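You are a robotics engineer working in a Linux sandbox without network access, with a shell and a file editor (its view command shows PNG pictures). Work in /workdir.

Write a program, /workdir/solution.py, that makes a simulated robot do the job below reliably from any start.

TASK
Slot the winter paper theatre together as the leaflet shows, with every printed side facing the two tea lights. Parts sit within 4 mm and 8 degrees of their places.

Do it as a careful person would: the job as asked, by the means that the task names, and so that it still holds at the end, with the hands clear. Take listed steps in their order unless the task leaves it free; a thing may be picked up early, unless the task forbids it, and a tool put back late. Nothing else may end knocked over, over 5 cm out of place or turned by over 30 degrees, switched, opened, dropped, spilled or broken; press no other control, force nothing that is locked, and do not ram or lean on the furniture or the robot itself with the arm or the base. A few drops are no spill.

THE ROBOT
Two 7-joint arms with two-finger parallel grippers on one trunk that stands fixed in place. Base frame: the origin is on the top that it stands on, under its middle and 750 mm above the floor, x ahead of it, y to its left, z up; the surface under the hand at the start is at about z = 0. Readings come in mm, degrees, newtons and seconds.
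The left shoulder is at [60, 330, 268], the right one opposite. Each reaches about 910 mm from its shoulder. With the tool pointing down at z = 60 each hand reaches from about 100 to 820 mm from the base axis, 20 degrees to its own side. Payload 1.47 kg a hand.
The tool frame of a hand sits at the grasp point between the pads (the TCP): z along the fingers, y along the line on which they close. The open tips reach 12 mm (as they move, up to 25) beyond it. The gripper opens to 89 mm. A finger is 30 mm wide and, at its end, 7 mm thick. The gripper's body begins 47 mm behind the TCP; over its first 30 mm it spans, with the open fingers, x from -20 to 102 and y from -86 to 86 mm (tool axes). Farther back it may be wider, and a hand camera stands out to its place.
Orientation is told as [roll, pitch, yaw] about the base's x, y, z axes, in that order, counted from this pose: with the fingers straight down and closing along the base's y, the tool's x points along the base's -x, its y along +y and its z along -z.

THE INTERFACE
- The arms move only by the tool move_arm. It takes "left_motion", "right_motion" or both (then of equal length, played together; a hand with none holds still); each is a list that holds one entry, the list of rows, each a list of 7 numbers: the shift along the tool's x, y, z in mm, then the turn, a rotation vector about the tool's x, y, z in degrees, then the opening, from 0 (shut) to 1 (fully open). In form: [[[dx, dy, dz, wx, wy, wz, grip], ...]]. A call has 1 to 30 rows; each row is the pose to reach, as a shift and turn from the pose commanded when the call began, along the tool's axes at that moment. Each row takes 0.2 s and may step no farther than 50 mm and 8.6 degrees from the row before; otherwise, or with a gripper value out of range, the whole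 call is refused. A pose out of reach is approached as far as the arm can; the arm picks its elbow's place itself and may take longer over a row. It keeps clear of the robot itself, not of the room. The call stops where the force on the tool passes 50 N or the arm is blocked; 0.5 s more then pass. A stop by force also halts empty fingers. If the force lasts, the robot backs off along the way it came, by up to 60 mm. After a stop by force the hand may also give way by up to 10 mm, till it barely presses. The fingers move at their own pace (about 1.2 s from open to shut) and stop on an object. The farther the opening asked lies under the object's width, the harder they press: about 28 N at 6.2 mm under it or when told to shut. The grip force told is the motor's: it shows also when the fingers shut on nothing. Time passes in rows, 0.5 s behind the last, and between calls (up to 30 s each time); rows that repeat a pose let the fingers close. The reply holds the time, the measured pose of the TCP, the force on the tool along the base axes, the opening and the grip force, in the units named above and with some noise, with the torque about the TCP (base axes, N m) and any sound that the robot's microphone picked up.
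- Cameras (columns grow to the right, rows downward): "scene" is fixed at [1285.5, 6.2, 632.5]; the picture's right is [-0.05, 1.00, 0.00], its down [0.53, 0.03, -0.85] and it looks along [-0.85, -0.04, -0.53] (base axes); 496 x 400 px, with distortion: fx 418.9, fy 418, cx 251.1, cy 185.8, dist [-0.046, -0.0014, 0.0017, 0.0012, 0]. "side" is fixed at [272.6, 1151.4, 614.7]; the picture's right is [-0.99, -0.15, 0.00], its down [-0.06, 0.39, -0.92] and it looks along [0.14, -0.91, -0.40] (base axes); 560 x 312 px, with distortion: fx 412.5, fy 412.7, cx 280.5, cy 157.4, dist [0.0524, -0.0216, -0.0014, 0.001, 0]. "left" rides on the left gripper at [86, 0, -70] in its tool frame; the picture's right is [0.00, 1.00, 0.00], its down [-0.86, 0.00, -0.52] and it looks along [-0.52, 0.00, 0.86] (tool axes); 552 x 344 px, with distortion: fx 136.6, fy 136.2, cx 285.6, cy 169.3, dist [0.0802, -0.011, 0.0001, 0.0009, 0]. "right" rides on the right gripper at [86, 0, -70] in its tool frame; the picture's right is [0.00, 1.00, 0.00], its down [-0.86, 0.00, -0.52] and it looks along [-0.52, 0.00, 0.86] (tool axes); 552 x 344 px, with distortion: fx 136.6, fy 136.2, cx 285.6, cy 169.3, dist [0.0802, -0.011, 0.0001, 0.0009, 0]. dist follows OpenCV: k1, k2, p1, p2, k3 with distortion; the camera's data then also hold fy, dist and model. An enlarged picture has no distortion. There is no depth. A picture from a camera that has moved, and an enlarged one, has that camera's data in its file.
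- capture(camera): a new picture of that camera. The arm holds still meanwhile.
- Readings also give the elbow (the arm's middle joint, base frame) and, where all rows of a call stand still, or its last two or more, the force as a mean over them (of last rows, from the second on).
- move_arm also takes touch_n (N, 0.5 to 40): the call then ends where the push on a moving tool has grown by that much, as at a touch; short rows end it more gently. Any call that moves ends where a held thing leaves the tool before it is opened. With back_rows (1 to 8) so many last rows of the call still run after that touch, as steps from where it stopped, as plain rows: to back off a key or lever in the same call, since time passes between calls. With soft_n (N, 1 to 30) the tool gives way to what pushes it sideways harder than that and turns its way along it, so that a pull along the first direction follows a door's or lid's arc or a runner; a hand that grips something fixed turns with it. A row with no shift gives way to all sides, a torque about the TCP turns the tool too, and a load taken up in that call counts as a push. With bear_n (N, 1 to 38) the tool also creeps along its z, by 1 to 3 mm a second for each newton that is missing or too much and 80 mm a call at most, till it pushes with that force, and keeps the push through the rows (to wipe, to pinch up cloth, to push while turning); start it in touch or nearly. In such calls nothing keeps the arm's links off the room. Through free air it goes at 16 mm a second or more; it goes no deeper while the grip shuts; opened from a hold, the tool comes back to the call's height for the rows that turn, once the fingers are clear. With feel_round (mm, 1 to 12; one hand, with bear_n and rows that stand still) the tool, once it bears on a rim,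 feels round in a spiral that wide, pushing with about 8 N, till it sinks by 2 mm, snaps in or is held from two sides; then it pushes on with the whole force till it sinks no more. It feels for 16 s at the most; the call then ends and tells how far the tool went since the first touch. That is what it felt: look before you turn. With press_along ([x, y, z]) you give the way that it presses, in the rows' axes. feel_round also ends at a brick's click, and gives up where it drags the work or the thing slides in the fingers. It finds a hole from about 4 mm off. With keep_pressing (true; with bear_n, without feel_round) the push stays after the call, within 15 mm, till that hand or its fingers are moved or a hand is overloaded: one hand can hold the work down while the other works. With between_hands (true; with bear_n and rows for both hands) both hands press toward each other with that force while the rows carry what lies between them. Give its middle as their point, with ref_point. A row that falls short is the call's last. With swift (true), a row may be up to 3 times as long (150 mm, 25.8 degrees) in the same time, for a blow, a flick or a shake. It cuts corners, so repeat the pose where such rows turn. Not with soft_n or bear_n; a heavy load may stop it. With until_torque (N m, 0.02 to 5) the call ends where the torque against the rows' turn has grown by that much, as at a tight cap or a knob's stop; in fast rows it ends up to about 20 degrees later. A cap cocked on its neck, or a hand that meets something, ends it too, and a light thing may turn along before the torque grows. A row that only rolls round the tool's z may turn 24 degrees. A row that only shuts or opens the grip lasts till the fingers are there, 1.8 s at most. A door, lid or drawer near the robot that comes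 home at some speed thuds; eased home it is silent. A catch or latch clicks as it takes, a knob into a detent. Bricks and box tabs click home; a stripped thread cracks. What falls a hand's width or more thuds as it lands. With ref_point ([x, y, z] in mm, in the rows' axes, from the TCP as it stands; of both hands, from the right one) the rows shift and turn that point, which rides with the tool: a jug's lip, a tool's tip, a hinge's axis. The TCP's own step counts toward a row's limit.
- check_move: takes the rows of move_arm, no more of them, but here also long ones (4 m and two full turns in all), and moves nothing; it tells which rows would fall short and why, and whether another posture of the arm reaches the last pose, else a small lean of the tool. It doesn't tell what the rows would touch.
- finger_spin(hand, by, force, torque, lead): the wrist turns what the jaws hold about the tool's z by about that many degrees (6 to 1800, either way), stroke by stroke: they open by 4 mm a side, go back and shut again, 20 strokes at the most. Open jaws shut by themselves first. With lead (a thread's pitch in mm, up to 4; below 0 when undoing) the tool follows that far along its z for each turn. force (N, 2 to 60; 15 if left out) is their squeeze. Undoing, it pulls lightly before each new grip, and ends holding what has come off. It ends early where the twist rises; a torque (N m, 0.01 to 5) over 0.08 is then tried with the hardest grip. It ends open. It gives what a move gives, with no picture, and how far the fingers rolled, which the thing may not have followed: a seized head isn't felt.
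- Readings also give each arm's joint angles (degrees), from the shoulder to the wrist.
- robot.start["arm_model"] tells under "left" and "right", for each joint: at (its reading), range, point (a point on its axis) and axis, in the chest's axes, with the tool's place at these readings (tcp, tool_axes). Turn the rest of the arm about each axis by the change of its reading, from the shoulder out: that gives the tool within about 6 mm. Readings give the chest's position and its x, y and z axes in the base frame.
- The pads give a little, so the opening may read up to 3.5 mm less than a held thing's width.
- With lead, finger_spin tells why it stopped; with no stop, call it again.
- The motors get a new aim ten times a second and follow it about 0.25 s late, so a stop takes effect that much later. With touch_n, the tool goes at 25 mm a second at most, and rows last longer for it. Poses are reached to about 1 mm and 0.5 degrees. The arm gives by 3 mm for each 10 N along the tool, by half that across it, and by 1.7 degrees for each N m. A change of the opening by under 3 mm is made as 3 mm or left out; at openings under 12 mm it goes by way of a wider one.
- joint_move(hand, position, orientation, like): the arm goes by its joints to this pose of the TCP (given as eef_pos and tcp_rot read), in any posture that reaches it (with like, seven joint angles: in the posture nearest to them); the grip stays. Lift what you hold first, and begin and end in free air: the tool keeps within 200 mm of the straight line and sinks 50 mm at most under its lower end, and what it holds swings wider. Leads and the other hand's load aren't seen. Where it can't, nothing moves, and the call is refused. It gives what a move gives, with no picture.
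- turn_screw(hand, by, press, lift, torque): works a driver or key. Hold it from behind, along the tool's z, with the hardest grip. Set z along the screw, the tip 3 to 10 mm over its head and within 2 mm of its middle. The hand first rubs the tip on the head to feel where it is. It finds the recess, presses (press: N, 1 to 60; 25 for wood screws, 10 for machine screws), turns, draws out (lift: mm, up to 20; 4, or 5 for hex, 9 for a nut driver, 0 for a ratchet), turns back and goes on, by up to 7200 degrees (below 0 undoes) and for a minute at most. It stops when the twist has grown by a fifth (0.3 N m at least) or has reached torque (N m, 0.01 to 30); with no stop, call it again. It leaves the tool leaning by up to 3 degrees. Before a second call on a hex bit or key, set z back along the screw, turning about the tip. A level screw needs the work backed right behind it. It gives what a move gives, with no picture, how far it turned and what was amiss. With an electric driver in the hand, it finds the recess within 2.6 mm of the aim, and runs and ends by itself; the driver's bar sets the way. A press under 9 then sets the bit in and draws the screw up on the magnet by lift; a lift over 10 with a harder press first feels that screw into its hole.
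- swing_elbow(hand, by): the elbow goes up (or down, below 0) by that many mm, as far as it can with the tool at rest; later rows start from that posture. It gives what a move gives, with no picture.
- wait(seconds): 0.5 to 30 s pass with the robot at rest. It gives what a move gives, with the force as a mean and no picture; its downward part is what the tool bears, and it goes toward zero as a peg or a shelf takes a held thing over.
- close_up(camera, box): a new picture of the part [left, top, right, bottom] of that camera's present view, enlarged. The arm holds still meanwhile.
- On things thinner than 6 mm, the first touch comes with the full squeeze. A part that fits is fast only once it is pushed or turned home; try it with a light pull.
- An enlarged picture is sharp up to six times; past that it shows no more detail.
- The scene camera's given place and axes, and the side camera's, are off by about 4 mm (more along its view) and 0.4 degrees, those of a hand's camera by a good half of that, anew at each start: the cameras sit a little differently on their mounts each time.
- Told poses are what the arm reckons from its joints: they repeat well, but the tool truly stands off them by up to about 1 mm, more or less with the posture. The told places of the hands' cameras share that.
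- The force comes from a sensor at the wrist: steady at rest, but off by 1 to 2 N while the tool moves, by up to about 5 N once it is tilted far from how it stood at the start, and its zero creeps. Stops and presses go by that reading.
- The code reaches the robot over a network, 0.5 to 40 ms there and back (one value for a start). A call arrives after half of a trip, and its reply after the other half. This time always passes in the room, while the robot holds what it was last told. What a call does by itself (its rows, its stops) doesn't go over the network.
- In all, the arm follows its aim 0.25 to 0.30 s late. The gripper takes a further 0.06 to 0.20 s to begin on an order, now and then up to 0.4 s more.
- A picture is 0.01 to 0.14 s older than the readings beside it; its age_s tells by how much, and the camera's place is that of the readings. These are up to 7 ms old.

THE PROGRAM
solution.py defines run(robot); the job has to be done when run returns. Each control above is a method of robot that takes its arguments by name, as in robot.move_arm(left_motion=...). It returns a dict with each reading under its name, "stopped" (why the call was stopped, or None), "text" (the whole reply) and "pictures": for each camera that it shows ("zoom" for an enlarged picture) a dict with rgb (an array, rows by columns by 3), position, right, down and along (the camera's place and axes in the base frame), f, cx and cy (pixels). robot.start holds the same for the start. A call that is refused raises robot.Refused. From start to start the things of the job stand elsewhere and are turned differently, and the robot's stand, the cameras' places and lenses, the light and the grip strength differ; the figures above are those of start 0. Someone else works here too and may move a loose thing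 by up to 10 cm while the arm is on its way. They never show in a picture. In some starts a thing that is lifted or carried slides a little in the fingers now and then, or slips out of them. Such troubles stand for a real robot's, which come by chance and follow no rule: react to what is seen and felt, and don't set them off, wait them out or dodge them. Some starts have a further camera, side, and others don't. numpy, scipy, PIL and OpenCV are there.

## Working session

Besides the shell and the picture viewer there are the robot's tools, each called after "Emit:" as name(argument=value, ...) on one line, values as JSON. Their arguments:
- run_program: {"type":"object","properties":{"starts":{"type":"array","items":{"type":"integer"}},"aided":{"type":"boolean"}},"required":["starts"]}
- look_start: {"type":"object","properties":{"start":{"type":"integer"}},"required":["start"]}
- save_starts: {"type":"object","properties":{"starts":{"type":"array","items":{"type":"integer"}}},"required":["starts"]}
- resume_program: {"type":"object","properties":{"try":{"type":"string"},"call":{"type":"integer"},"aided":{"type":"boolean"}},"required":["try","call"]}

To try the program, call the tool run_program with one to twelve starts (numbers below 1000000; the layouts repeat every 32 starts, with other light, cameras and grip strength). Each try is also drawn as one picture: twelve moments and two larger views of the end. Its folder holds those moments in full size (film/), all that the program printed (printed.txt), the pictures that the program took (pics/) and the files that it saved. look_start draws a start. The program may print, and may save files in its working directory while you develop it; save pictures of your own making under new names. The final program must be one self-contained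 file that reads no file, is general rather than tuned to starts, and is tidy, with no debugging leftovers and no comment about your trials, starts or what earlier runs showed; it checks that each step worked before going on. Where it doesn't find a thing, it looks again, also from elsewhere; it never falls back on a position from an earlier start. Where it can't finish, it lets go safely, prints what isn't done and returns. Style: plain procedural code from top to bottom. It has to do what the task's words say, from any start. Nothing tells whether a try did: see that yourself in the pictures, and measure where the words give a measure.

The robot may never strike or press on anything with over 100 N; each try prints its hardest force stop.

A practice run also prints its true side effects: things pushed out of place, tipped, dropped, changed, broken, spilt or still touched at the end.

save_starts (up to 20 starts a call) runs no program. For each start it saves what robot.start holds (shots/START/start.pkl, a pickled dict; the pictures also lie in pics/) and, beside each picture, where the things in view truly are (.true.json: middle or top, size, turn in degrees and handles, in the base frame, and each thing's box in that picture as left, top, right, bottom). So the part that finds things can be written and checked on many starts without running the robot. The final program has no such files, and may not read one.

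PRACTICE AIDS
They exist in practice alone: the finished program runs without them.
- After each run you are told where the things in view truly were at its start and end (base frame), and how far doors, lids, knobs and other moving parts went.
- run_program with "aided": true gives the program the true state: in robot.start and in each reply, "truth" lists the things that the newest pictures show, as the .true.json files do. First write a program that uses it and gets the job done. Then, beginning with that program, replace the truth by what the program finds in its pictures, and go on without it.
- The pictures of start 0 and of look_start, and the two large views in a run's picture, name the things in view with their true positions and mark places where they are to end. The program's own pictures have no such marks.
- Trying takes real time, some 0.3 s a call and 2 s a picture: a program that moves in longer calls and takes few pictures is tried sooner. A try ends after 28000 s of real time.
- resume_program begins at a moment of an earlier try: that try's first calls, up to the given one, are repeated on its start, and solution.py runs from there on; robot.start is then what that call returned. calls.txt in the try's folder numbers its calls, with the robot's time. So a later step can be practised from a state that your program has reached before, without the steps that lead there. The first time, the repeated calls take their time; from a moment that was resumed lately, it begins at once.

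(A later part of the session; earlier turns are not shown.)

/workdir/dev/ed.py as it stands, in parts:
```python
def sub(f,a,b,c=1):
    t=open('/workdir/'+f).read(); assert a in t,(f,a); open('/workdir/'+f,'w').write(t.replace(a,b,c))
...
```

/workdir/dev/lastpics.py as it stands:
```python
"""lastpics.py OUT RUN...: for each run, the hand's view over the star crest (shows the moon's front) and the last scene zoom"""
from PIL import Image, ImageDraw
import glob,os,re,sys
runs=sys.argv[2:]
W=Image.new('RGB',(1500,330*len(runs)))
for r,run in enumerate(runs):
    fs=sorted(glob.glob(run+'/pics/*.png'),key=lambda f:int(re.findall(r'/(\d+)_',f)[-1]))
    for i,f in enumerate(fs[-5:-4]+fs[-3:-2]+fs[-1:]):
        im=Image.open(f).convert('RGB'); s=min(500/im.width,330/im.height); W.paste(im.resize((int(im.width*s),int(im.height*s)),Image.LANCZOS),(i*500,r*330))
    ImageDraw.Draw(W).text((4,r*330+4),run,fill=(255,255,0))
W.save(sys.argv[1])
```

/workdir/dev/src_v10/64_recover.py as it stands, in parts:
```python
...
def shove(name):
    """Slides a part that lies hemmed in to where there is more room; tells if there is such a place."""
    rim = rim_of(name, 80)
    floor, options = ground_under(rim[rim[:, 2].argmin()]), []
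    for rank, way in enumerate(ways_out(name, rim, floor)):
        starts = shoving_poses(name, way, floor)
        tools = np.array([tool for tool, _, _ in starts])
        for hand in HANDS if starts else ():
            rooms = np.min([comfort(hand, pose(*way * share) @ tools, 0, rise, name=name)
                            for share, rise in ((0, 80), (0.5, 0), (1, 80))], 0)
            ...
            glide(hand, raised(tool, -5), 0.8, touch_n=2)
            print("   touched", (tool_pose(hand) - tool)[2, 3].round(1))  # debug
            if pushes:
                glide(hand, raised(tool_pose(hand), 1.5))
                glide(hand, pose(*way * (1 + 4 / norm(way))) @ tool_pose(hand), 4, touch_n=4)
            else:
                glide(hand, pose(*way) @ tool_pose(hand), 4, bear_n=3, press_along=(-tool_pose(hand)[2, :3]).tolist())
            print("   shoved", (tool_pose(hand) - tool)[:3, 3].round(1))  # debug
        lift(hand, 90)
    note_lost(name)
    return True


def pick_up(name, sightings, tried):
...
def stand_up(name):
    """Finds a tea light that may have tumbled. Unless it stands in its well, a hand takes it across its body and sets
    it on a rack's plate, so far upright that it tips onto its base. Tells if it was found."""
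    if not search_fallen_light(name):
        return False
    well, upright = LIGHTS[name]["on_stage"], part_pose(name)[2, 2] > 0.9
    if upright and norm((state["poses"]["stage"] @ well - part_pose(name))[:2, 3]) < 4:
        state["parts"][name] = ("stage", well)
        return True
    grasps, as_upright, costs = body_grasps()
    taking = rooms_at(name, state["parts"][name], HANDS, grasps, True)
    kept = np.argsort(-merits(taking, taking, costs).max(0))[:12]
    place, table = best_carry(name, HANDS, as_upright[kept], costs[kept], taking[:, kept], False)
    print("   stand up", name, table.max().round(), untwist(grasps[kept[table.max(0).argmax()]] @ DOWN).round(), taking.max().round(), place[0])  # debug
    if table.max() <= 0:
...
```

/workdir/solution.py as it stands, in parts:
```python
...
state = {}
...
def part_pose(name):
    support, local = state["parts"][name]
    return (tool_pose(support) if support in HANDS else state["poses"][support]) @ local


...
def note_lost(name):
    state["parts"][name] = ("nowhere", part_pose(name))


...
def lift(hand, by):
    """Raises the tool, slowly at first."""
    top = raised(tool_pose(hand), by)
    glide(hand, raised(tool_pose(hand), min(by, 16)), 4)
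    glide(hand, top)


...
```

View /workdir/v/a317.png

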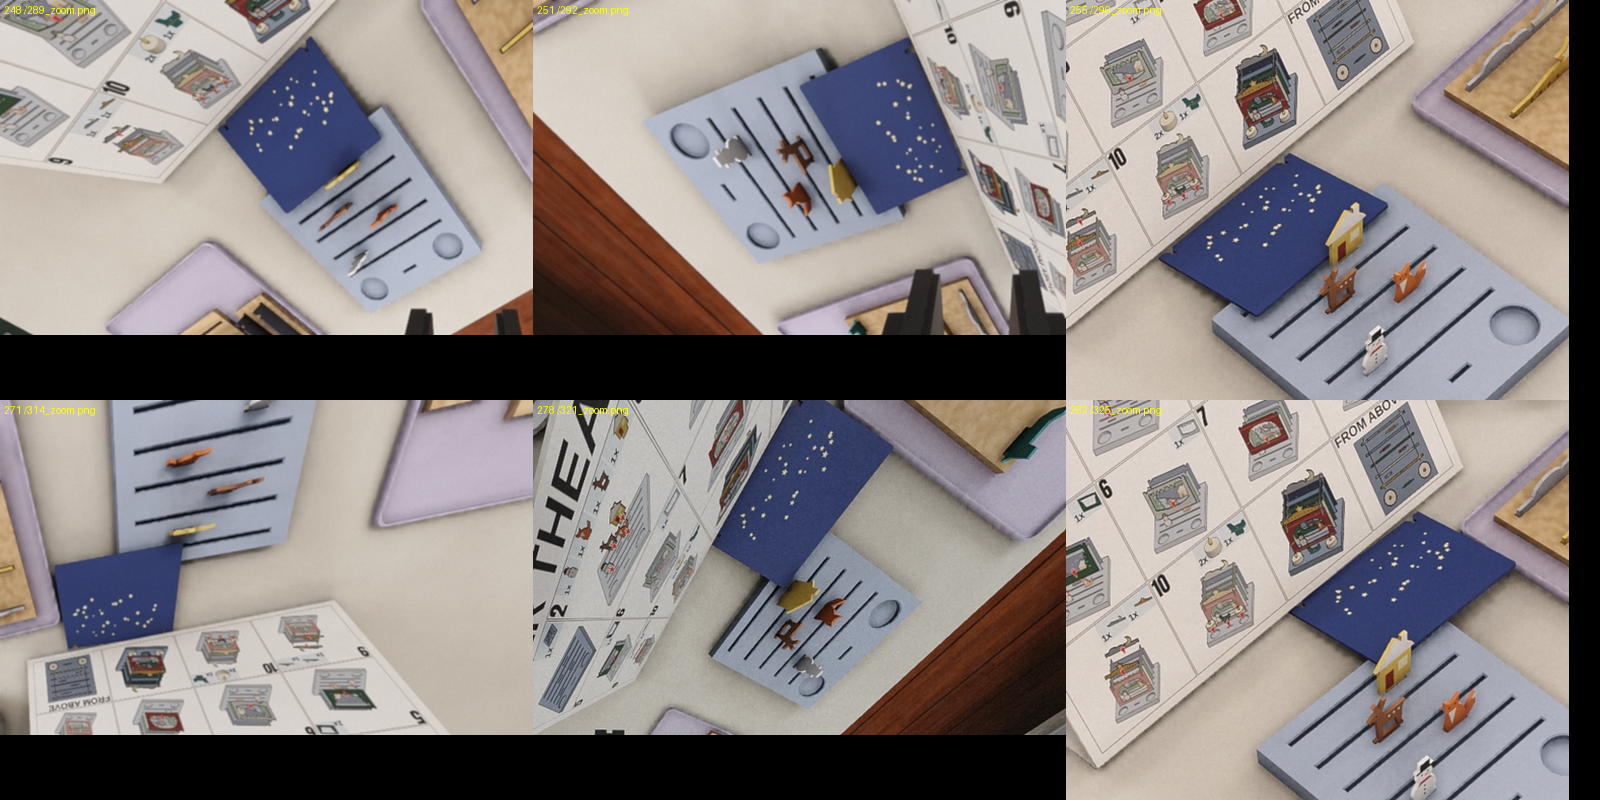

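```bash
cd /workdir && cat > /tmp/e6.py <<'E'
exec(open('dev/ed.py').read())
f='src/64_recover.py'
sub(f,'''    if upright and norm((state["poses"]["stage"] @ well - part_pose(name))[:2, 3]) < 4:''','''    if upright and norm((state["poses"]["stage"] @ well - part_pose(name))[:3, 3]) < 2.5:''')
sub(f,'''        lift(hand, 90)
    note_lost(name)
    return True
''','''        lift(hand, 90)
        state["barred"].append((hand, tool))
    note_lost(name)
    return True
''')
sub(f,'''"""Slides a part that lies hemmed in to where there is more room; tells if there is such a place."""''','''"""Slides a part that lies hemmed in to where there is more room, never twice from the same pose; tells if there is
    such a place."""''')
E
python /tmp/e6.py && diff -r dev/src_v10 src; ./build.sh final && rm -rf dev/src_v11 && cp -r src dev/src_v11 && cp solution.py dev/solution_v11_final.py; awk 'length>120' solution.py | wc -l; grep -c -i -E "debug|truth|pickle|inject" solution.py
```

```text
diff -r dev/src_v10/64_recover.py src/64_recover.py
250c250,251
<     """Slides a part that lies hemmed in to where there is more room; tells if there is such a place."""
---
>     """Slides a part that lies hemmed in to where there is more room, never twice from the same pose; tells if there is
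>     such a place."""
276a278
>         state["barred"].append((hand, tool))
350c352
<     if upright and norm((state["poses"]["stage"] @ well - part_pose(name))[:2, 3]) < 4:
---
>     if upright and norm((state["poses"]["stage"] @ well - part_pose(name))[:3, 3]) < 2.5:
2235 solution.py
0
0
```

Emit:
run_program(starts=[322,323,324,325,326,327,328,329,330,331])

```text
start 322: the program ran to its end; ended at 923 s after 547 calls; force stops 0; side effects: none; picture: runs/056_start322/film.png
truly, at the start (base frame, mm): theatre stage middle [413.0, -89.0, 9.0], turned -144.0 degrees; curtain panel middle [704.0, -257.0, 61.0], turned 138.0 degrees; icicle panel middle [759.0, -196.0, 61.0], turned 138.0 degrees; forest panel middle [678.0, -285.0, 61.0], turned 138.0 degrees; hill panel middle [732.0, -226.0, 61.0], turned 138.0 degrees; night sky panel middle [651.0, -314.0, 61.0], turned 138.0 degrees; card cottage middle [251.0, 101.0, 37.0], turned 128.0 degrees; card deer middle [209.0, 154.0, 34.0], turned 128.0 degrees; card fox middle [270.0, 165.0, 29.0], turned 128.0 degrees; card snowman middle [232.0, 214.0, 34.0], turned 128.0 degrees; card sleigh middle [312.0, 113.0, 23.0], turned 128.0 degrees; notched comb middle [619.0, -176.0, 20.0], turned -132.0 degrees; battery tea light middle [198.0, 271.0, 23.0], turned 62.0 degrees; notched comb middle [592.0, -151.0, 20.0], turned -132.0 degrees; battery tea light middle [302.0, 280.0, 23.0], turned -10.0 degrees; star crest middle [186.0, 94.0, 28.0], turned 128.0 degrees
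truly, at the end (base frame, mm): theatre stage middle [413.0, -93.0, 9.0], turned -144.0 degrees; curtain panel middle [392.0, -65.0, 62.0], turned -144.0 degrees; icicle panel middle [410.0, -89.0, 62.0], turned -144.0 degrees; forest panel middle [427.0, -114.0, 62.0], turned -144.0 degrees; hill panel middle [445.0, -138.0, 62.0], turned -144.0 degrees; night sky panel middle [463.0, -162.0, 62.0], turned -144.0 degrees; card cottage middle [437.0, -163.0, 38.0], turned -144.0 degrees; card deer middle [451.0, -115.0, 35.0], turned -144.0 degrees; card fox middle [395.0, -119.0, 30.0], turned -144.0 degrees; card snowman middle [433.0, -54.0, 35.0], turned -144.0 degrees; card sleigh middle [371.0, -37.0, 24.0], turned -144.0 degrees; notched comb middle [375.0, -151.0, 117.0], turned 126.0 degrees; battery tea light middle [422.0, 0.0, 30.0], turned 167.0 degrees; notched comb middle [479.0, -76.0, 117.0], turned -54.0 degrees; battery tea light middle [321.0, -74.0, 30.0], turned -174.0 degrees; star crest middle [392.0, -65.0, 143.0], turned -144.0 degrees
The theatre is put together.

start 323: the program ran to its end; ended at 1344 s after 682 calls; force stops 0; side effects: none; picture: runs/056_start323/film.png
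truly, at the start (base frame, mm): theatre stage middle [495.0, 4.0, 9.0], turned -96.0 degrees; curtain panel middle [540.0, -392.0, 61.0], turned 80.0 degrees; icicle panel middle [621.0, -406.0, 61.0], turned 80.0 degrees; forest panel middle [502.0, -385.0, 61.0], turned 80.0 degrees; hill panel middle [581.0, -399.0, 61.0], turned 80.0 degrees; night sky panel middle [463.0, -378.0, 61.0], turned 80.0 degrees; card cottage middle [515.0, 245.0, 37.0], turned 98.0 degrees; card deer middle [505.0, 313.0, 34.0], turned 98.0 degrees; card fox middle [563.0, 291.0, 29.0], turned 98.0 degrees; card snowman middle [554.0, 352.0, 34.0], turned 98.0 degrees; card sleigh middle [573.0, 225.0, 23.0], turned 98.0 degrees; notched comb middle [562.0, -277.0, 20.0], turned 170.0 degrees; battery tea light middle [475.0, 406.0, 23.0], turned -108.0 degrees; notched comb middle [568.0, -240.0, 20.0], turned 170.0 degrees; battery tea light middle [626.0, 269.0, 23.0], turned 155.0 degrees; star crest middle [455.0, 272.0, 28.0], turned 98.0 degrees
truly, at the end (base frame, mm): theatre stage middle [526.0, 1.0, 9.0], turned -97.0 degrees; curtain panel middle [491.0, 6.0, 62.0], turned -97.0 degrees; icicle panel middle [521.0, 2.0, 62.0], turned -97.0 degrees; forest panel middle [550.0, -1.0, 62.0], turned -97.0 degrees; hill panel middle [580.0, -5.0, 62.0], turned -97.0 degrees; night sky panel middle [610.0, -8.0, 62.0], turned -97.0 degrees; card cottage middle [593.0, -29.0, 38.0], turned -96.0 degrees; card deer middle [568.0, 14.0, 35.0], turned -96.0 degrees; card fox middle [532.0, -29.0, 30.0], turned -97.0 degrees; card snowman middle [511.0, 43.0, 35.0], turned -96.0 degrees; card sleigh middle [600.0, 8.0, 38.0], turned -172.0 degrees; notched comb middle [543.0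, -65.0, 117.0], turned 173.0 degrees; battery tea light middle [476.0, 406.0, 23.0], turned -108.0 degrees; notched comb middle [558.0, 62.0, 117.0], turned 173.0 degrees; battery tea light middle [627.0, 269.0, 23.0], turned 155.0 degrees; star crest middle [491.0, 6.0, 143.0], turned -97.0 degrees
Slipped out of the fingers: the sleigh.
Slipped out of the fingers: the sleigh.
Slipped out of the fingers: the sleigh.
Slipped out of the fingers: the sleigh.
Stopped: the sleigh cannot be found. Not yet in place: sleigh, first tea light, second tea light.

start 324: the program ran to its end; ended at 1552 s after 823 calls; force stops 0; side effects: none; picture: runs/056_start324/film.png
truly, at the start (base frame, mm): theatre stage middle [565.0, -185.0, 9.0], turned -180.0 degrees; curtain panel middle [539.0, -541.0, 61.0], turned 95.0 degrees; icicle panel middle [621.0, -534.0, 61.0], turned 95.0 degrees; forest panel middle [502.0, -544.0, 61.0], turned 95.0 degrees; hill panel middle [581.0, -537.0, 61.0], turned 95.0 degrees; night sky panel middle [462.0, -548.0, 61.0], turned 95.0 degrees; card cottage middle [489.0, 57.0, 37.0], turned 90.0 degrees; card deer middle [490.0, 125.0, 34.0], turned 90.0 degrees; card fox middle [545.0, 95.0, 29.0], turned 90.0 degrees; card snowman middle [545.0, 157.0, 34.0], turned 90.0 degrees; card sleigh middle [544.0, 28.0, 23.0], turned 90.0 degrees; notched comb middle [531.0, -424.0, 20.0], turned -175.0 degrees; battery tea light middle [495.0, 207.0, 23.0], turned 136.0 degrees; notched comb middle [528.0, -387.0, 20.0], turned -175.0 degrees; battery tea light middle [587.0, 180.0, 23.0], turned 82.0 degrees; star crest middle [435.0, 93.0, 28.0], turned 90.0 degrees
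truly, at the end (base frame, mm): theatre stage middle [559.0, -186.0, 9.0], turned -180.0 degrees; curtain panel middle [559.0, -151.0, 62.0], turned -180.0 degrees; icicle panel middle [559.0, -181.0, 62.0], turned -180.0 degrees; forest panel middle [559.0, -211.0, 62.0], turned -180.0 degrees; hill panel middle [559.0, -241.0, 62.0], turned -180.0 degrees; night sky panel middle [559.0, -271.0, 62.0], turned -180.0 degrees; card cottage middle [538.0, -257.0, 38.0], turned -180.0 degrees; card deer middle [577.0, -226.0, 35.0], turned -179.0 degrees; card fox middle [529.0, -196.0, 30.0], turned -180.0 degrees; card snowman middle [599.0, -166.0, 35.0], turned -180.0 degrees; card sleigh middle [557.0, -117.0, 24.0], turned -180.0 degrees; notched comb middle [495.0, -211.0, 117.0], turned -90.0 degrees; battery tea light middle [621.0, -116.0, 30.0], turned 175.0 degrees; notched comb middle [623.0, -210.0, 117.0], turned -90.0 degrees; battery tea light middle [496.0, -117.0, 30.0], turned -63.0 degrees; star crest middle [559.0, -151.0, 143.0], turned -180.0 degrees
Slipped out of the fingers: the first tea light.
The theatre is put together.

start 325: the program ran to its end; ended at 1168 s after 601 calls; force stops 0; side effects: none; picture: runs/056_start325/film.png
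truly, at the start (base frame, mm): theatre stage middle [549.0, -230.0, 9.0], turned -131.0 degrees; curtain panel middle [563.0, -561.0, 61.0], turned 90.0 degrees; icicle panel middle [645.0, -561.0, 61.0], turned 90.0 degrees; forest panel middle [525.0, -560.0, 61.0], turned 90.0 degrees; hill panel middle [605.0, -561.0, 61.0], turned 90.0 degrees; night sky panel middle [485.0, -560.0, 61.0], turned 90.0 degrees; card cottage middle [514.0, 50.0, 37.0], turned 90.0 degrees; card deer middle [514.0, 118.0, 34.0], turned 90.0 degrees; card fox middle [569.0, 88.0, 29.0], turned 90.0 degrees; card snowman middle [569.0, 150.0, 34.0], turned 90.0 degrees; card sleigh middle [569.0, 21.0, 23.0], turned 90.0 degrees; notched comb middle [566.0, -444.0, 20.0], turned 180.0 degrees; battery tea light middle [523.0, 208.0, 23.0], turned 89.0 degrees; notched comb middle [566.0, -407.0, 20.0], turned 180.0 degrees; battery tea light middle [354.0, 70.0, 18.0], turned 11.0 degrees; star crest middle [459.0, 85.0, 28.0], turned 90.0 degrees
truly, at the end (base frame, mm): theatre stage middle [544.0, -234.0, 9.0], turned -131.0 degrees; curtain panel middle [517.0, -211.0, 62.0], turned -132.0 degrees; icicle panel middle [539.0, -231.0, 62.0], turned -131.0 degrees; forest panel middle [562.0, -251.0, 62.0], turned -131.0 degrees; hill panel middle [584.0, -271.0, 62.0], turned -131.0 degrees; night sky panel middle [607.0, -291.0, 62.0], turned -131.0 degrees; card cottage middle [581.0, -297.0, 38.0], turned -132.0 degrees; card deer middle [585.0, -248.0, 35.0], turned -131.0 degrees; card fox middle [532.0, -263.0, 30.0], turned -131.0 degrees; card snowman middle [555.0, -191.0, 35.0], turned -131.0 degrees; card sleigh middle [490.0, -189.0, 24.0], turned -131.0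 degrees; notched comb middle [519.0, -299.0, 117.0], turned 139.0 degrees; battery tea light middle [450.0, -235.0, 30.0], turned -62.0 degrees; notched comb middle [605.0, -203.0, 117.0], turned -41.0 degrees; battery tea light middle [532.0, -142.0, 30.0], turned 5.0 degrees; star crest middle [517.0, -212.0, 143.0], turned -132.0 degrees
Slipped out of the fingers: the deer.
The theatre is put together.

start 326: the program ran to its end; ended at 976 s after 542 calls; force stops 0; side effects: none; picture: runs/056_start326/film.png
truly, at the start (base frame, mm): theatre stage middle [571.0, -129.0, 9.0], turned -74.0 degrees; curtain panel middle [564.0, -475.0, 61.0], turned 98.0 degrees; icicle panel middle [646.0, -464.0, 61.0], turned 98.0 degrees; forest panel middle [527.0, -480.0, 61.0], turned 98.0 degrees; hill panel middle [606.0, -470.0, 61.0], turned 98.0 degrees; night sky panel middle [487.0, -485.0, 61.0], turned 98.0 degrees; card cottage middle [514.0, 150.0, 37.0], turned 90.0 degrees; card deer middle [514.0, 218.0, 34.0], turned 90.0 degrees; card fox middle [569.0, 188.0, 29.0], turned 90.0 degrees; card snowman middle [569.0, 250.0, 34.0], turned 90.0 degrees; card sleigh middle [569.0, 121.0, 23.0], turned 90.0 degrees; notched comb middle [551.0, -359.0, 20.0], turned -172.0 degrees; battery tea light middle [462.0, 307.0, 23.0], turned -7.0 degrees; notched comb middle [546.0, -322.0, 20.0], turned -172.0 degrees; battery tea light middle [643.0, 170.0, 23.0], turned 116.0 degrees; star crest middle [459.0, 185.0, 28.0], turned 90.0 degrees
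truly, at the end (base frame, mm): theatre stage middle [577.0, -131.0, 9.0], turned -74.0 degrees; curtain panel middle [543.0, -141.0, 62.0], turned -74.0 degrees; icicle panel middle [572.0, -133.0, 62.0], turned -74.0 degrees; forest panel middle [601.0, -125.0, 62.0], turned -74.0 degrees; hill panel middle [629.0, -116.0, 62.0], turned -74.0 degrees; night sky panel middle [658.0, -108.0, 62.0], turned -74.0 degrees; card cottage middle [650.0, -133.0, 38.0], turned -74.0 degrees; card deer middle [610.0, -103.0, 35.0], turned -73.0 degrees; card fox middle [595.0, -157.0, 30.0], turned -74.0 degrees; card snowman middle [546.0, -99.0, 35.0], turned -74.0 degrees; card sleigh middle [510.0, -152.0, 24.0], turned -74.0 degrees; notched comb middle [619.0, -186.0, 117.0], turned -164.0 degrees; battery tea light middle [527.0, -210.0, 30.0], turned 171.0 degrees; notched comb middle [583.0, -64.0, 117.0], turned -164.0 degrees; battery tea light middle [492.0, -92.0, 30.0], turned 43.0 degrees; star crest middle [543.0, -141.0, 143.0], turned -74.0 degrees
The theatre is put together.

start 327: the program ran to its end; ended at 985 s after 560 calls; force stops 0; side effects: none; picture: runs/056_start327/film.png
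truly, at the start (base frame, mm): theatre stage middle [518.0, -61.0, 9.0], turned -107.0 degrees; curtain panel middle [540.0, -411.0, 61.0], turned 92.0 degrees; icicle panel middle [623.0, -408.0, 61.0], turned 92.0 degrees; forest panel middle [503.0, -413.0, 61.0], turned 92.0 degrees; hill panel middle [583.0, -410.0, 61.0], turned 92.0 degrees; night sky panel middle [463.0, -414.0, 61.0], turned 92.0 degrees; card cottage middle [514.0, 250.0, 37.0], turned 90.0 degrees; card deer middle [514.0, 318.0, 34.0], turned 90.0 degrees; card fox middle [569.0, 288.0, 29.0], turned 90.0 degrees; card snowman middle [569.0, 350.0, 34.0], turned 90.0 degrees; card sleigh middle [569.0, 221.0, 23.0], turned 90.0 degrees; notched comb middle [539.0, -294.0, 20.0], turned -178.0 degrees; battery tea light middle [639.0, 230.0, 23.0], turned 90.0 degrees; notched comb middle [537.0, -257.0, 20.0], turned -178.0 degrees; battery tea light middle [623.0, 303.0, 23.0], turned 75.0 degrees; star crest middle [459.0, 285.0, 28.0], turned 90.0 degrees
truly, at the end (base frame, mm): theatre stage middle [522.0, -64.0, 9.0], turned -107.0 degrees; curtain panel middle [489.0, -53.0, 62.0], turned -107.0 degrees; icicle panel middle [517.0, -62.0, 62.0], turned -107.0 degrees; forest panel middle [546.0, -71.0, 62.0], turned -107.0 degrees; hill panel middle [575.0, -79.0, 62.0], turned -107.0 degrees; night sky panel middle [603.0, -88.0, 62.0], turned -107.0 degrees; card cottage middle [583.0, -105.0, 38.0], turned -107.0 degrees; card deer middle [566.0, -58.0, 35.0], turned -107.0 degrees; card fox middle [523.0, -94.0, 30.0], turned -107.0 degrees; card snowman middle [515.0, -20.0, 35.0], turned -107.0 degrees; card sleigh middle [455.0, -44.0, 24.0], turned -108.0 degrees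; notched comb middle [528.0, -132.0, 117.0], turned 163.0 degrees; battery tea light middle [437.0, -102.0, 30.0], turned 163.0 degrees; notched comb middle [565.0, -9.0, 117.0], turned 163.0 degrees; battery tea light middle [473.0, 16.0, 30.0], turned 94.0 degrees; star crest middle [489.0, -53.0, 143.0], turned -107.0 degrees
The theatre is put together.

start 328: the program ran to its end; ended at 1008 s after 555 calls; force stops 0; side effects: none; picture: runs/056_start328/film.png
truly, at the start (base frame, mm): theatre stage middle [534.0, -190.0, 9.0], turned -43.0 degrees; curtain panel middle [565.0, -560.0, 61.0], turned 95.0 degrees; icicle panel middle [648.0, -553.0, 61.0], turned 95.0 degrees; forest panel middle [528.0, -564.0, 61.0], turned 95.0 degrees; hill panel middle [608.0, -556.0, 61.0], turned 95.0 degrees; night sky panel middle [488.0, -567.0, 61.0], turned 95.0 degrees; card cottage middle [514.0, 50.0, 37.0], turned 90.0 degrees; card deer middle [514.0, 118.0, 34.0], turned 90.0 degrees; card fox middle [569.0, 88.0, 29.0], turned 90.0 degrees; card snowman middle [569.0, 150.0, 34.0], turned 90.0 degrees; card sleigh middle [569.0, 21.0, 23.0], turned 90.0 degrees; notched comb middle [557.0, -443.0, 20.0], turned -175.0 degrees; battery tea light middle [605.0, 46.0, 23.0], turned 1.0 degrees; notched comb middle [554.0, -407.0, 20.0], turned -175.0 degrees; battery tea light middle [613.0, 114.0, 23.0], turned 177.0 degrees; star crest middle [459.0, 85.0, 28.0], turned 90.0 degrees
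truly, at the end (base frame, mm): theatre stage middle [537.0, -193.0, 9.0], turned -43.0 degrees; curtain panel middle [513.0, -219.0, 62.0], turned -43.0 degrees; icicle panel middle [534.0, -197.0, 62.0], turned -43.0 degrees; forest panel middle [555.0, -175.0, 62.0], turned -43.0 degrees; hill panel middle [575.0, -153.0, 62.0], turned -43.0 degrees; night sky panel middle [596.0, -131.0, 62.0], turned -43.0 degrees; card cottage middle [602.0, -157.0, 38.0], turned -43.0 degrees; card deer middle [552.0, -152.0, 35.0], turned -43.0 degrees; card fox middle [566.0, -206.0, 30.0], turned -43.0 degrees; card snowman middle [494.0, -180.0, 35.0], turned -43.0 degrees; card sleigh middle [490.0, -245.0, 24.0], turned -43.0 degrees; notched comb middle [602.0, -219.0, 117.0], turned -133.0 degrees; battery tea light middle [534.0, -286.0, 30.0], turned 100.0 degrees; notched comb middle [508.0, -131.0, 117.0], turned -133.0 degrees; battery tea light middle [444.0, -202.0, 30.0], turned -102.0 degrees; star crest middle [514.0, -219.0, 143.0], turned -43.0 degrees
The theatre is put together.

start 329: the program ran to its end; ended at 941 s after 543 calls; force stops 0; side effects: none; picture: runs/056_start329/film.png
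truly, at the start (base frame, mm): theatre stage middle [581.0, -207.0, 9.0], turned 69.0 degrees; curtain panel middle [569.0, -560.0, 61.0], turned 93.0 degrees; icicle panel middle [652.0, -556.0, 61.0], turned 93.0 degrees; forest panel middle [532.0, -563.0, 61.0], turned 93.0 degrees; hill panel middle [612.0, -558.0, 61.0], turned 93.0 degrees; night sky panel middle [492.0, -565.0, 61.0], turned 93.0 degrees; card cottage middle [514.0, 50.0, 37.0], turned 90.0 degrees; card deer middle [514.0, 118.0, 34.0], turned 90.0 degrees; card fox middle [569.0, 88.0, 29.0], turned 90.0 degrees; card snowman middle [569.0, 150.0, 34.0], turned 90.0 degrees; card sleigh middle [569.0, 21.0, 23.0], turned 90.0 degrees; notched comb middle [565.0, -444.0, 20.0], turned -177.0 degrees; battery tea light middle [339.0, 67.0, 18.0], turned 128.0 degrees; notched comb middle [563.0, -407.0, 20.0], turned -177.0 degrees; battery tea light middle [657.0, 209.0, 23.0], turned -45.0 degrees; star crest middle [459.0, 85.0, 28.0], turned 90.0 degrees
truly, at the end (base frame, mm): theatre stage middle [588.0, -207.0, 9.0], turned 69.0 degrees; curtain panel middle [621.0, -219.0, 62.0], turned 69.0 degrees; icicle panel middle [593.0, -208.0, 62.0], turned 69.0 degrees; forest panel middle [565.0, -197.0, 62.0], turned 69.0 degrees; hill panel middle [537.0, -186.0, 62.0], turned 69.0 degrees; night sky panel middle [509.0, -175.0, 62.0], turned 69.0 degrees; card cottage middle [531.0, -161.0, 38.0], turned 68.0 degrees; card deer middle [544.0, -209.0, 35.0], turned 69.0 degrees; card fox middle [589.0, -175.0, 30.0], turned 69.0 degrees; card snowman middle [592.0, -251.0, 35.0], turned 69.0 degrees; card sleigh middle [653.0, -232.0, 24.0], turned 69.0 degrees; notched comb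 middle [588.0, -138.0, 117.0], turned 159.0 degrees; battery tea light middle [676.0, -175.0, 30.0], turned 17.0 degrees; notched comb middle [542.0, -257.0, 117.0], turned 159.0 degrees; battery tea light middle [630.0, -290.0, 30.0], turned 6.0 degrees; star crest middle [621.0, -219.0, 143.0], turned 69.0 degrees
The theatre is put together.

start 330: the program ran to its end; ended at 1280 s after 687 calls; force stops 0; side effects: none; picture: runs/056_start330/film.png
truly, at the start (base frame, mm): theatre stage middle [490.0, 166.0, 9.0], turned -93.0 degrees; curtain panel middle [557.0, -190.0, 61.0], turned 85.0 degrees; icicle panel middle [639.0, -197.0, 61.0], turned 85.0 degrees; forest panel middle [520.0, -187.0, 61.0], turned 85.0 degrees; hill panel middle [600.0, -194.0, 61.0], turned 85.0 degrees; night sky panel middle [480.0, -183.0, 61.0], turned 85.0 degrees; card cottage middle [511.0, 406.0, 37.0], turned 89.0 degrees; card deer middle [513.0, 474.0, 34.0], turned 89.0 degrees; card fox middle [567.0, 444.0, 29.0], turned 89.0 degrees; card snowman middle [568.0, 505.0, 34.0], turned 89.0 degrees; card sleigh middle [566.0, 376.0, 23.0], turned 89.0 degrees; notched comb middle [570.0, -74.0, 20.0], turned 175.0 degrees; battery tea light middle [636.0, 525.0, 23.0], turned 134.0 degrees; notched comb middle [573.0, -37.0, 20.0], turned 175.0 degrees; battery tea light middle [620.0, 425.0, 23.0], turned 83.0 degrees; star crest middle [457.0, 442.0, 28.0], turned 89.0 degrees
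truly, at the end (base frame, mm): theatre stage middle [523.0, 166.0, 9.0], turned -93.0 degrees; curtain panel middle [488.0, 168.0, 62.0], turned -94.0 degrees; icicle panel middle [518.0, 166.0, 62.0], turned -94.0 degrees; forest panel middle [548.0, 164.0, 62.0], turned -94.0 degrees; hill panel middle [578.0, 162.0, 62.0], turned -94.0 degrees; night sky panel middle [608.0, 161.0, 62.0], turned -94.0 degrees; card cottage middle [592.0, 140.0, 38.0], turned -94.0 degrees; card deer middle [564.0, 181.0, 35.0], turned -94.0 degrees; card fox middle [531.0, 136.0, 30.0], turned -94.0 degrees; card snowman middle [505.0, 207.0, 35.0], turned -94.0 degrees; card sleigh middle [453.0, 169.0, 24.0], turned -93.0 degrees; notched comb middle [544.0, 100.0, 117.0], turned 177.0 degrees; battery tea light middle [457.0, 232.0, 30.0], turned -13.0 degrees; notched comb middle [552.0, 228.0, 117.0], turned 177.0 degrees; battery tea light middle [450.0, 109.0, 30.0], turned 153.0 degrees; star crest middle [488.0, 168.0, 143.0], turned -94.0 degrees
Slipped out of the fingers: the deer.
Slipped out of the fingers: the second tea light.
The theatre is put together.

start 331: the program ran to its end; ended at 1160 s after 641 calls; force stops 0; side effects: none; picture: runs/056_start331/film.png
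truly, at the start (base frame, mm): theatre stage middle [489.0, -63.0, 9.0], turned -7.0 degrees; curtain panel middle [551.0, -448.0, 61.0], turned 82.0 degrees; icicle panel middle [633.0, -460.0, 61.0], turned 82.0 degrees; forest panel middle [514.0, -442.0, 61.0], turned 82.0 degrees; hill panel middle [593.0, -454.0, 61.0], turned 82.0 degrees; night sky panel middle [474.0, -437.0, 61.0], turned 82.0 degrees; card cottage middle [514.0, 150.0, 37.0], turned 90.0 degrees; card deer middle [514.0, 218.0, 34.0], turned 90.0 degrees; card fox middle [569.0, 188.0, 29.0], turned 90.0 degrees; card snowman middle [569.0, 250.0, 34.0], turned 90.0 degrees; card sleigh middle [569.0, 121.0, 23.0], turned 90.0 degrees; notched comb middle [570.0, -332.0, 20.0], turned 172.0 degrees; battery tea light middle [617.0, 297.0, 23.0], turned -140.0 degrees; notched comb middle [576.0, -296.0, 20.0], turned 172.0 degrees; battery tea light middle [617.0, 202.0, 23.0], turned 10.0 degrees; star crest middle [459.0, 185.0, 28.0], turned 90.0 degrees
truly, at the end (base frame, mm): theatre stage middle [486.0, -60.0, 9.0], turned -7.0 degrees; curtain panel middle [481.0, -95.0, 62.0], turned -7.0 degrees; icicle panel middle [485.0, -65.0, 62.0], turned -7.0 degrees; forest panel middle [488.0, -35.0, 62.0], turned -7.0 degrees; hill panel middle [492.0, -5.0, 62.0], turned -7.0 degrees; night sky panel middle [495.0, 25.0, 62.0], turned -7.0 degrees; card cottage middle [515.0, 7.0, 38.0], turned -7.0 degrees; card deer middle [473.0, -18.0, 35.0], turned -7.0 degrees; card fox middle [516.0, -53.0, 30.0], turned -7.0 degrees; card snowman middle [444.0, -75.0, 35.0], turned -7.0 degrees; card sleigh middle [479.0, -129.0, 24.0], turned -7.0 degrees; notched comb middle [552.0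, -43.0, 117.0], turned 83.0 degrees; battery tea light middle [416.0, -122.0, 30.0], turned 88.0 degrees; notched comb middle [425.0, -27.0, 117.0], turned 83.0 degrees; battery tea light middle [539.0, -137.0, 30.0], turned 21.0 degrees; star crest middle [481.0, -94.0, 143.0], turned -7.0 degrees
Slipped out of the fingers: the second comb.
The theatre is put together.
```

```bash
cd /workdir && python dev/lastpics.py v/last056a.png runs/056_start32[2-6] && python dev/lastpics.py v/last056b.png runs/056_start32[7-9] runs/056_start33[01]; cmp solution.py dev/solution_v11_final.py && echo same
```

```text
same
```

```bash
cd /workdir && python - <<'E'
N=['theatre stage','curtain panel','icicle panel','forest panel','hill panel','night sky panel','card cottage','card deer','card fox','card snowman','card sleigh','notched comb','battery tea light','notched comb','battery tea light','star crest']
Z=[9,62,62,62,62,62,38,35,30,35,24,117,30,117,30,143]
D={
322:"413,-93,-144 392,-65,-144 410,-89,-144 427,-114,-144 445,-138,-144 463,-162,-144 437,-163,-144 451,-115,-144 395,-119,-144 433,-54,-144 371,-37,-144 375,-151,126 422,0,167 479,-76,-54 321,-74,-174 392,-65,-144",
324:"559,-186,-180 559,-151,-180 559,-181,-180 559,-211,-180 559,-241,-180 559,-271,-180 538,-257,-180 577,-226,-179 529,-196,-180 599,-166,-180 557,-117,-180 495,-211,-90 621,-116,175 623,-210,-90 496,-117,-63 559,-151,-180",
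325:"544,-234,-131 517,-211,-132 539,-231,-131 562,-251,-131 584,-271,-131 607,-291,-131 581,-297,-132 585,-248,-131 532,-263,-131 555,-191,-131 490,-189,-131 519,-299,139 450,-235,-62 605,-203,-41 532,-142,5 517,-212,-132",
326:"577,-131,-74 543,-141,-74 572,-133,-74 601,-125,-74 629,-116,-74 658,-108,-74 650,-133,-74 610,-103,-73 595,-157,-74 546,-99,-74 510,-152,-74 619,-186,-164 527,-210,171 583,-64,-164 492,-92,43 543,-141,-74",
327:"522,-64,-107 489,-53,-107 517,-62,-107 546,-71,-107 575,-79,-107 603,-88,-107 583,-105,-107 566,-58,-107 523,-94,-107 515,-20,-107 455,-44,-108 528,-132,163 437,-102,163 565,-9,163 473,16,94 489,-53,-107",
328:"537,-193,-43 513,-219,-43 534,-197,-43 555,-175,-43 575,-153,-43 596,-131,-43 602,-157,-43 552,-152,-43 566,-206,-43 494,-180,-43 490,-245,-43 602,-219,-133 534,-286,100 508,-131,-133 444,-202,-102 514,-219,-43",
329:"588,-207,69 621,-219,69 593,-208,69 565,-197,69 537,-186,69 509,-175,69 531,-161,68 544,-209,69 589,-175,69 592,-251,69 653,-232,69 588,-138,159 676,-175,17 542,-257,159 630,-290,6 621,-219,69",
330:"523,166,-93 488,168,-94 518,166,-94 548,164,-94 578,162,-94 608,161,-94 592,140,-94 564,181,-94 531,136,-94 505,207,-94 453,169,-93 544,100,177 457,232,-13 552,228,177 450,109,153 488,168,-94",
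331:"486,-60,-7 481,-95,-7 485,-65,-7 488,-35,-7 492,-5,-7 495,25,-7 515,7,-7 473,-18,-7 516,-53,-7 444,-75,-7 479,-129,-7 552,-43,83 416,-122,88 425,-27,83 539,-137,21 481,-94,-7"}
with open('dev/ends/056.txt','w') as f:
    for s,t in D.items():
        f.write(f"{s} "+"; ".join(f"{n} middle [{x}, {y}, {z}], turned {a} degrees" for n,z,(x,y,a) in zip(N,Z,[e.split(',') for e in t.split()]))+"\n")
E
python dev/judge.py dev/ends/056.txt; cmp solution.py dev/solution_v11_final.py && cmp solution.py runs/056_start331/solution.py && echo "solution.py is the tested file"
```

```text
322 parts 15 both sides True worst mm (1.5, 'battery tea light') worst turn 0.0
324 parts 15 both sides True worst mm (1.5, 'battery tea light') worst turn 1.0
325 parts 15 both sides True worst mm (1.9, 'notched comb') worst turn 1.0
326 parts 15 both sides True worst mm (1.5, 'notched comb') worst turn 1.0
327 parts 15 both sides True worst mm (1.2, 'notched comb') worst turn 1.0
328 parts 15 both sides True worst mm (1.3, 'notched comb') worst turn 0.0
329 parts 15 both sides True worst mm (1.6, 'night sky panel') worst turn 1.0
330 parts 15 both sides True worst mm (1.4, 'battery tea light') worst turn 1.0
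331 parts 15 both sides True worst mm (1.5, 'night sky panel') worst turn 0.0
solution.py is the tested file
```

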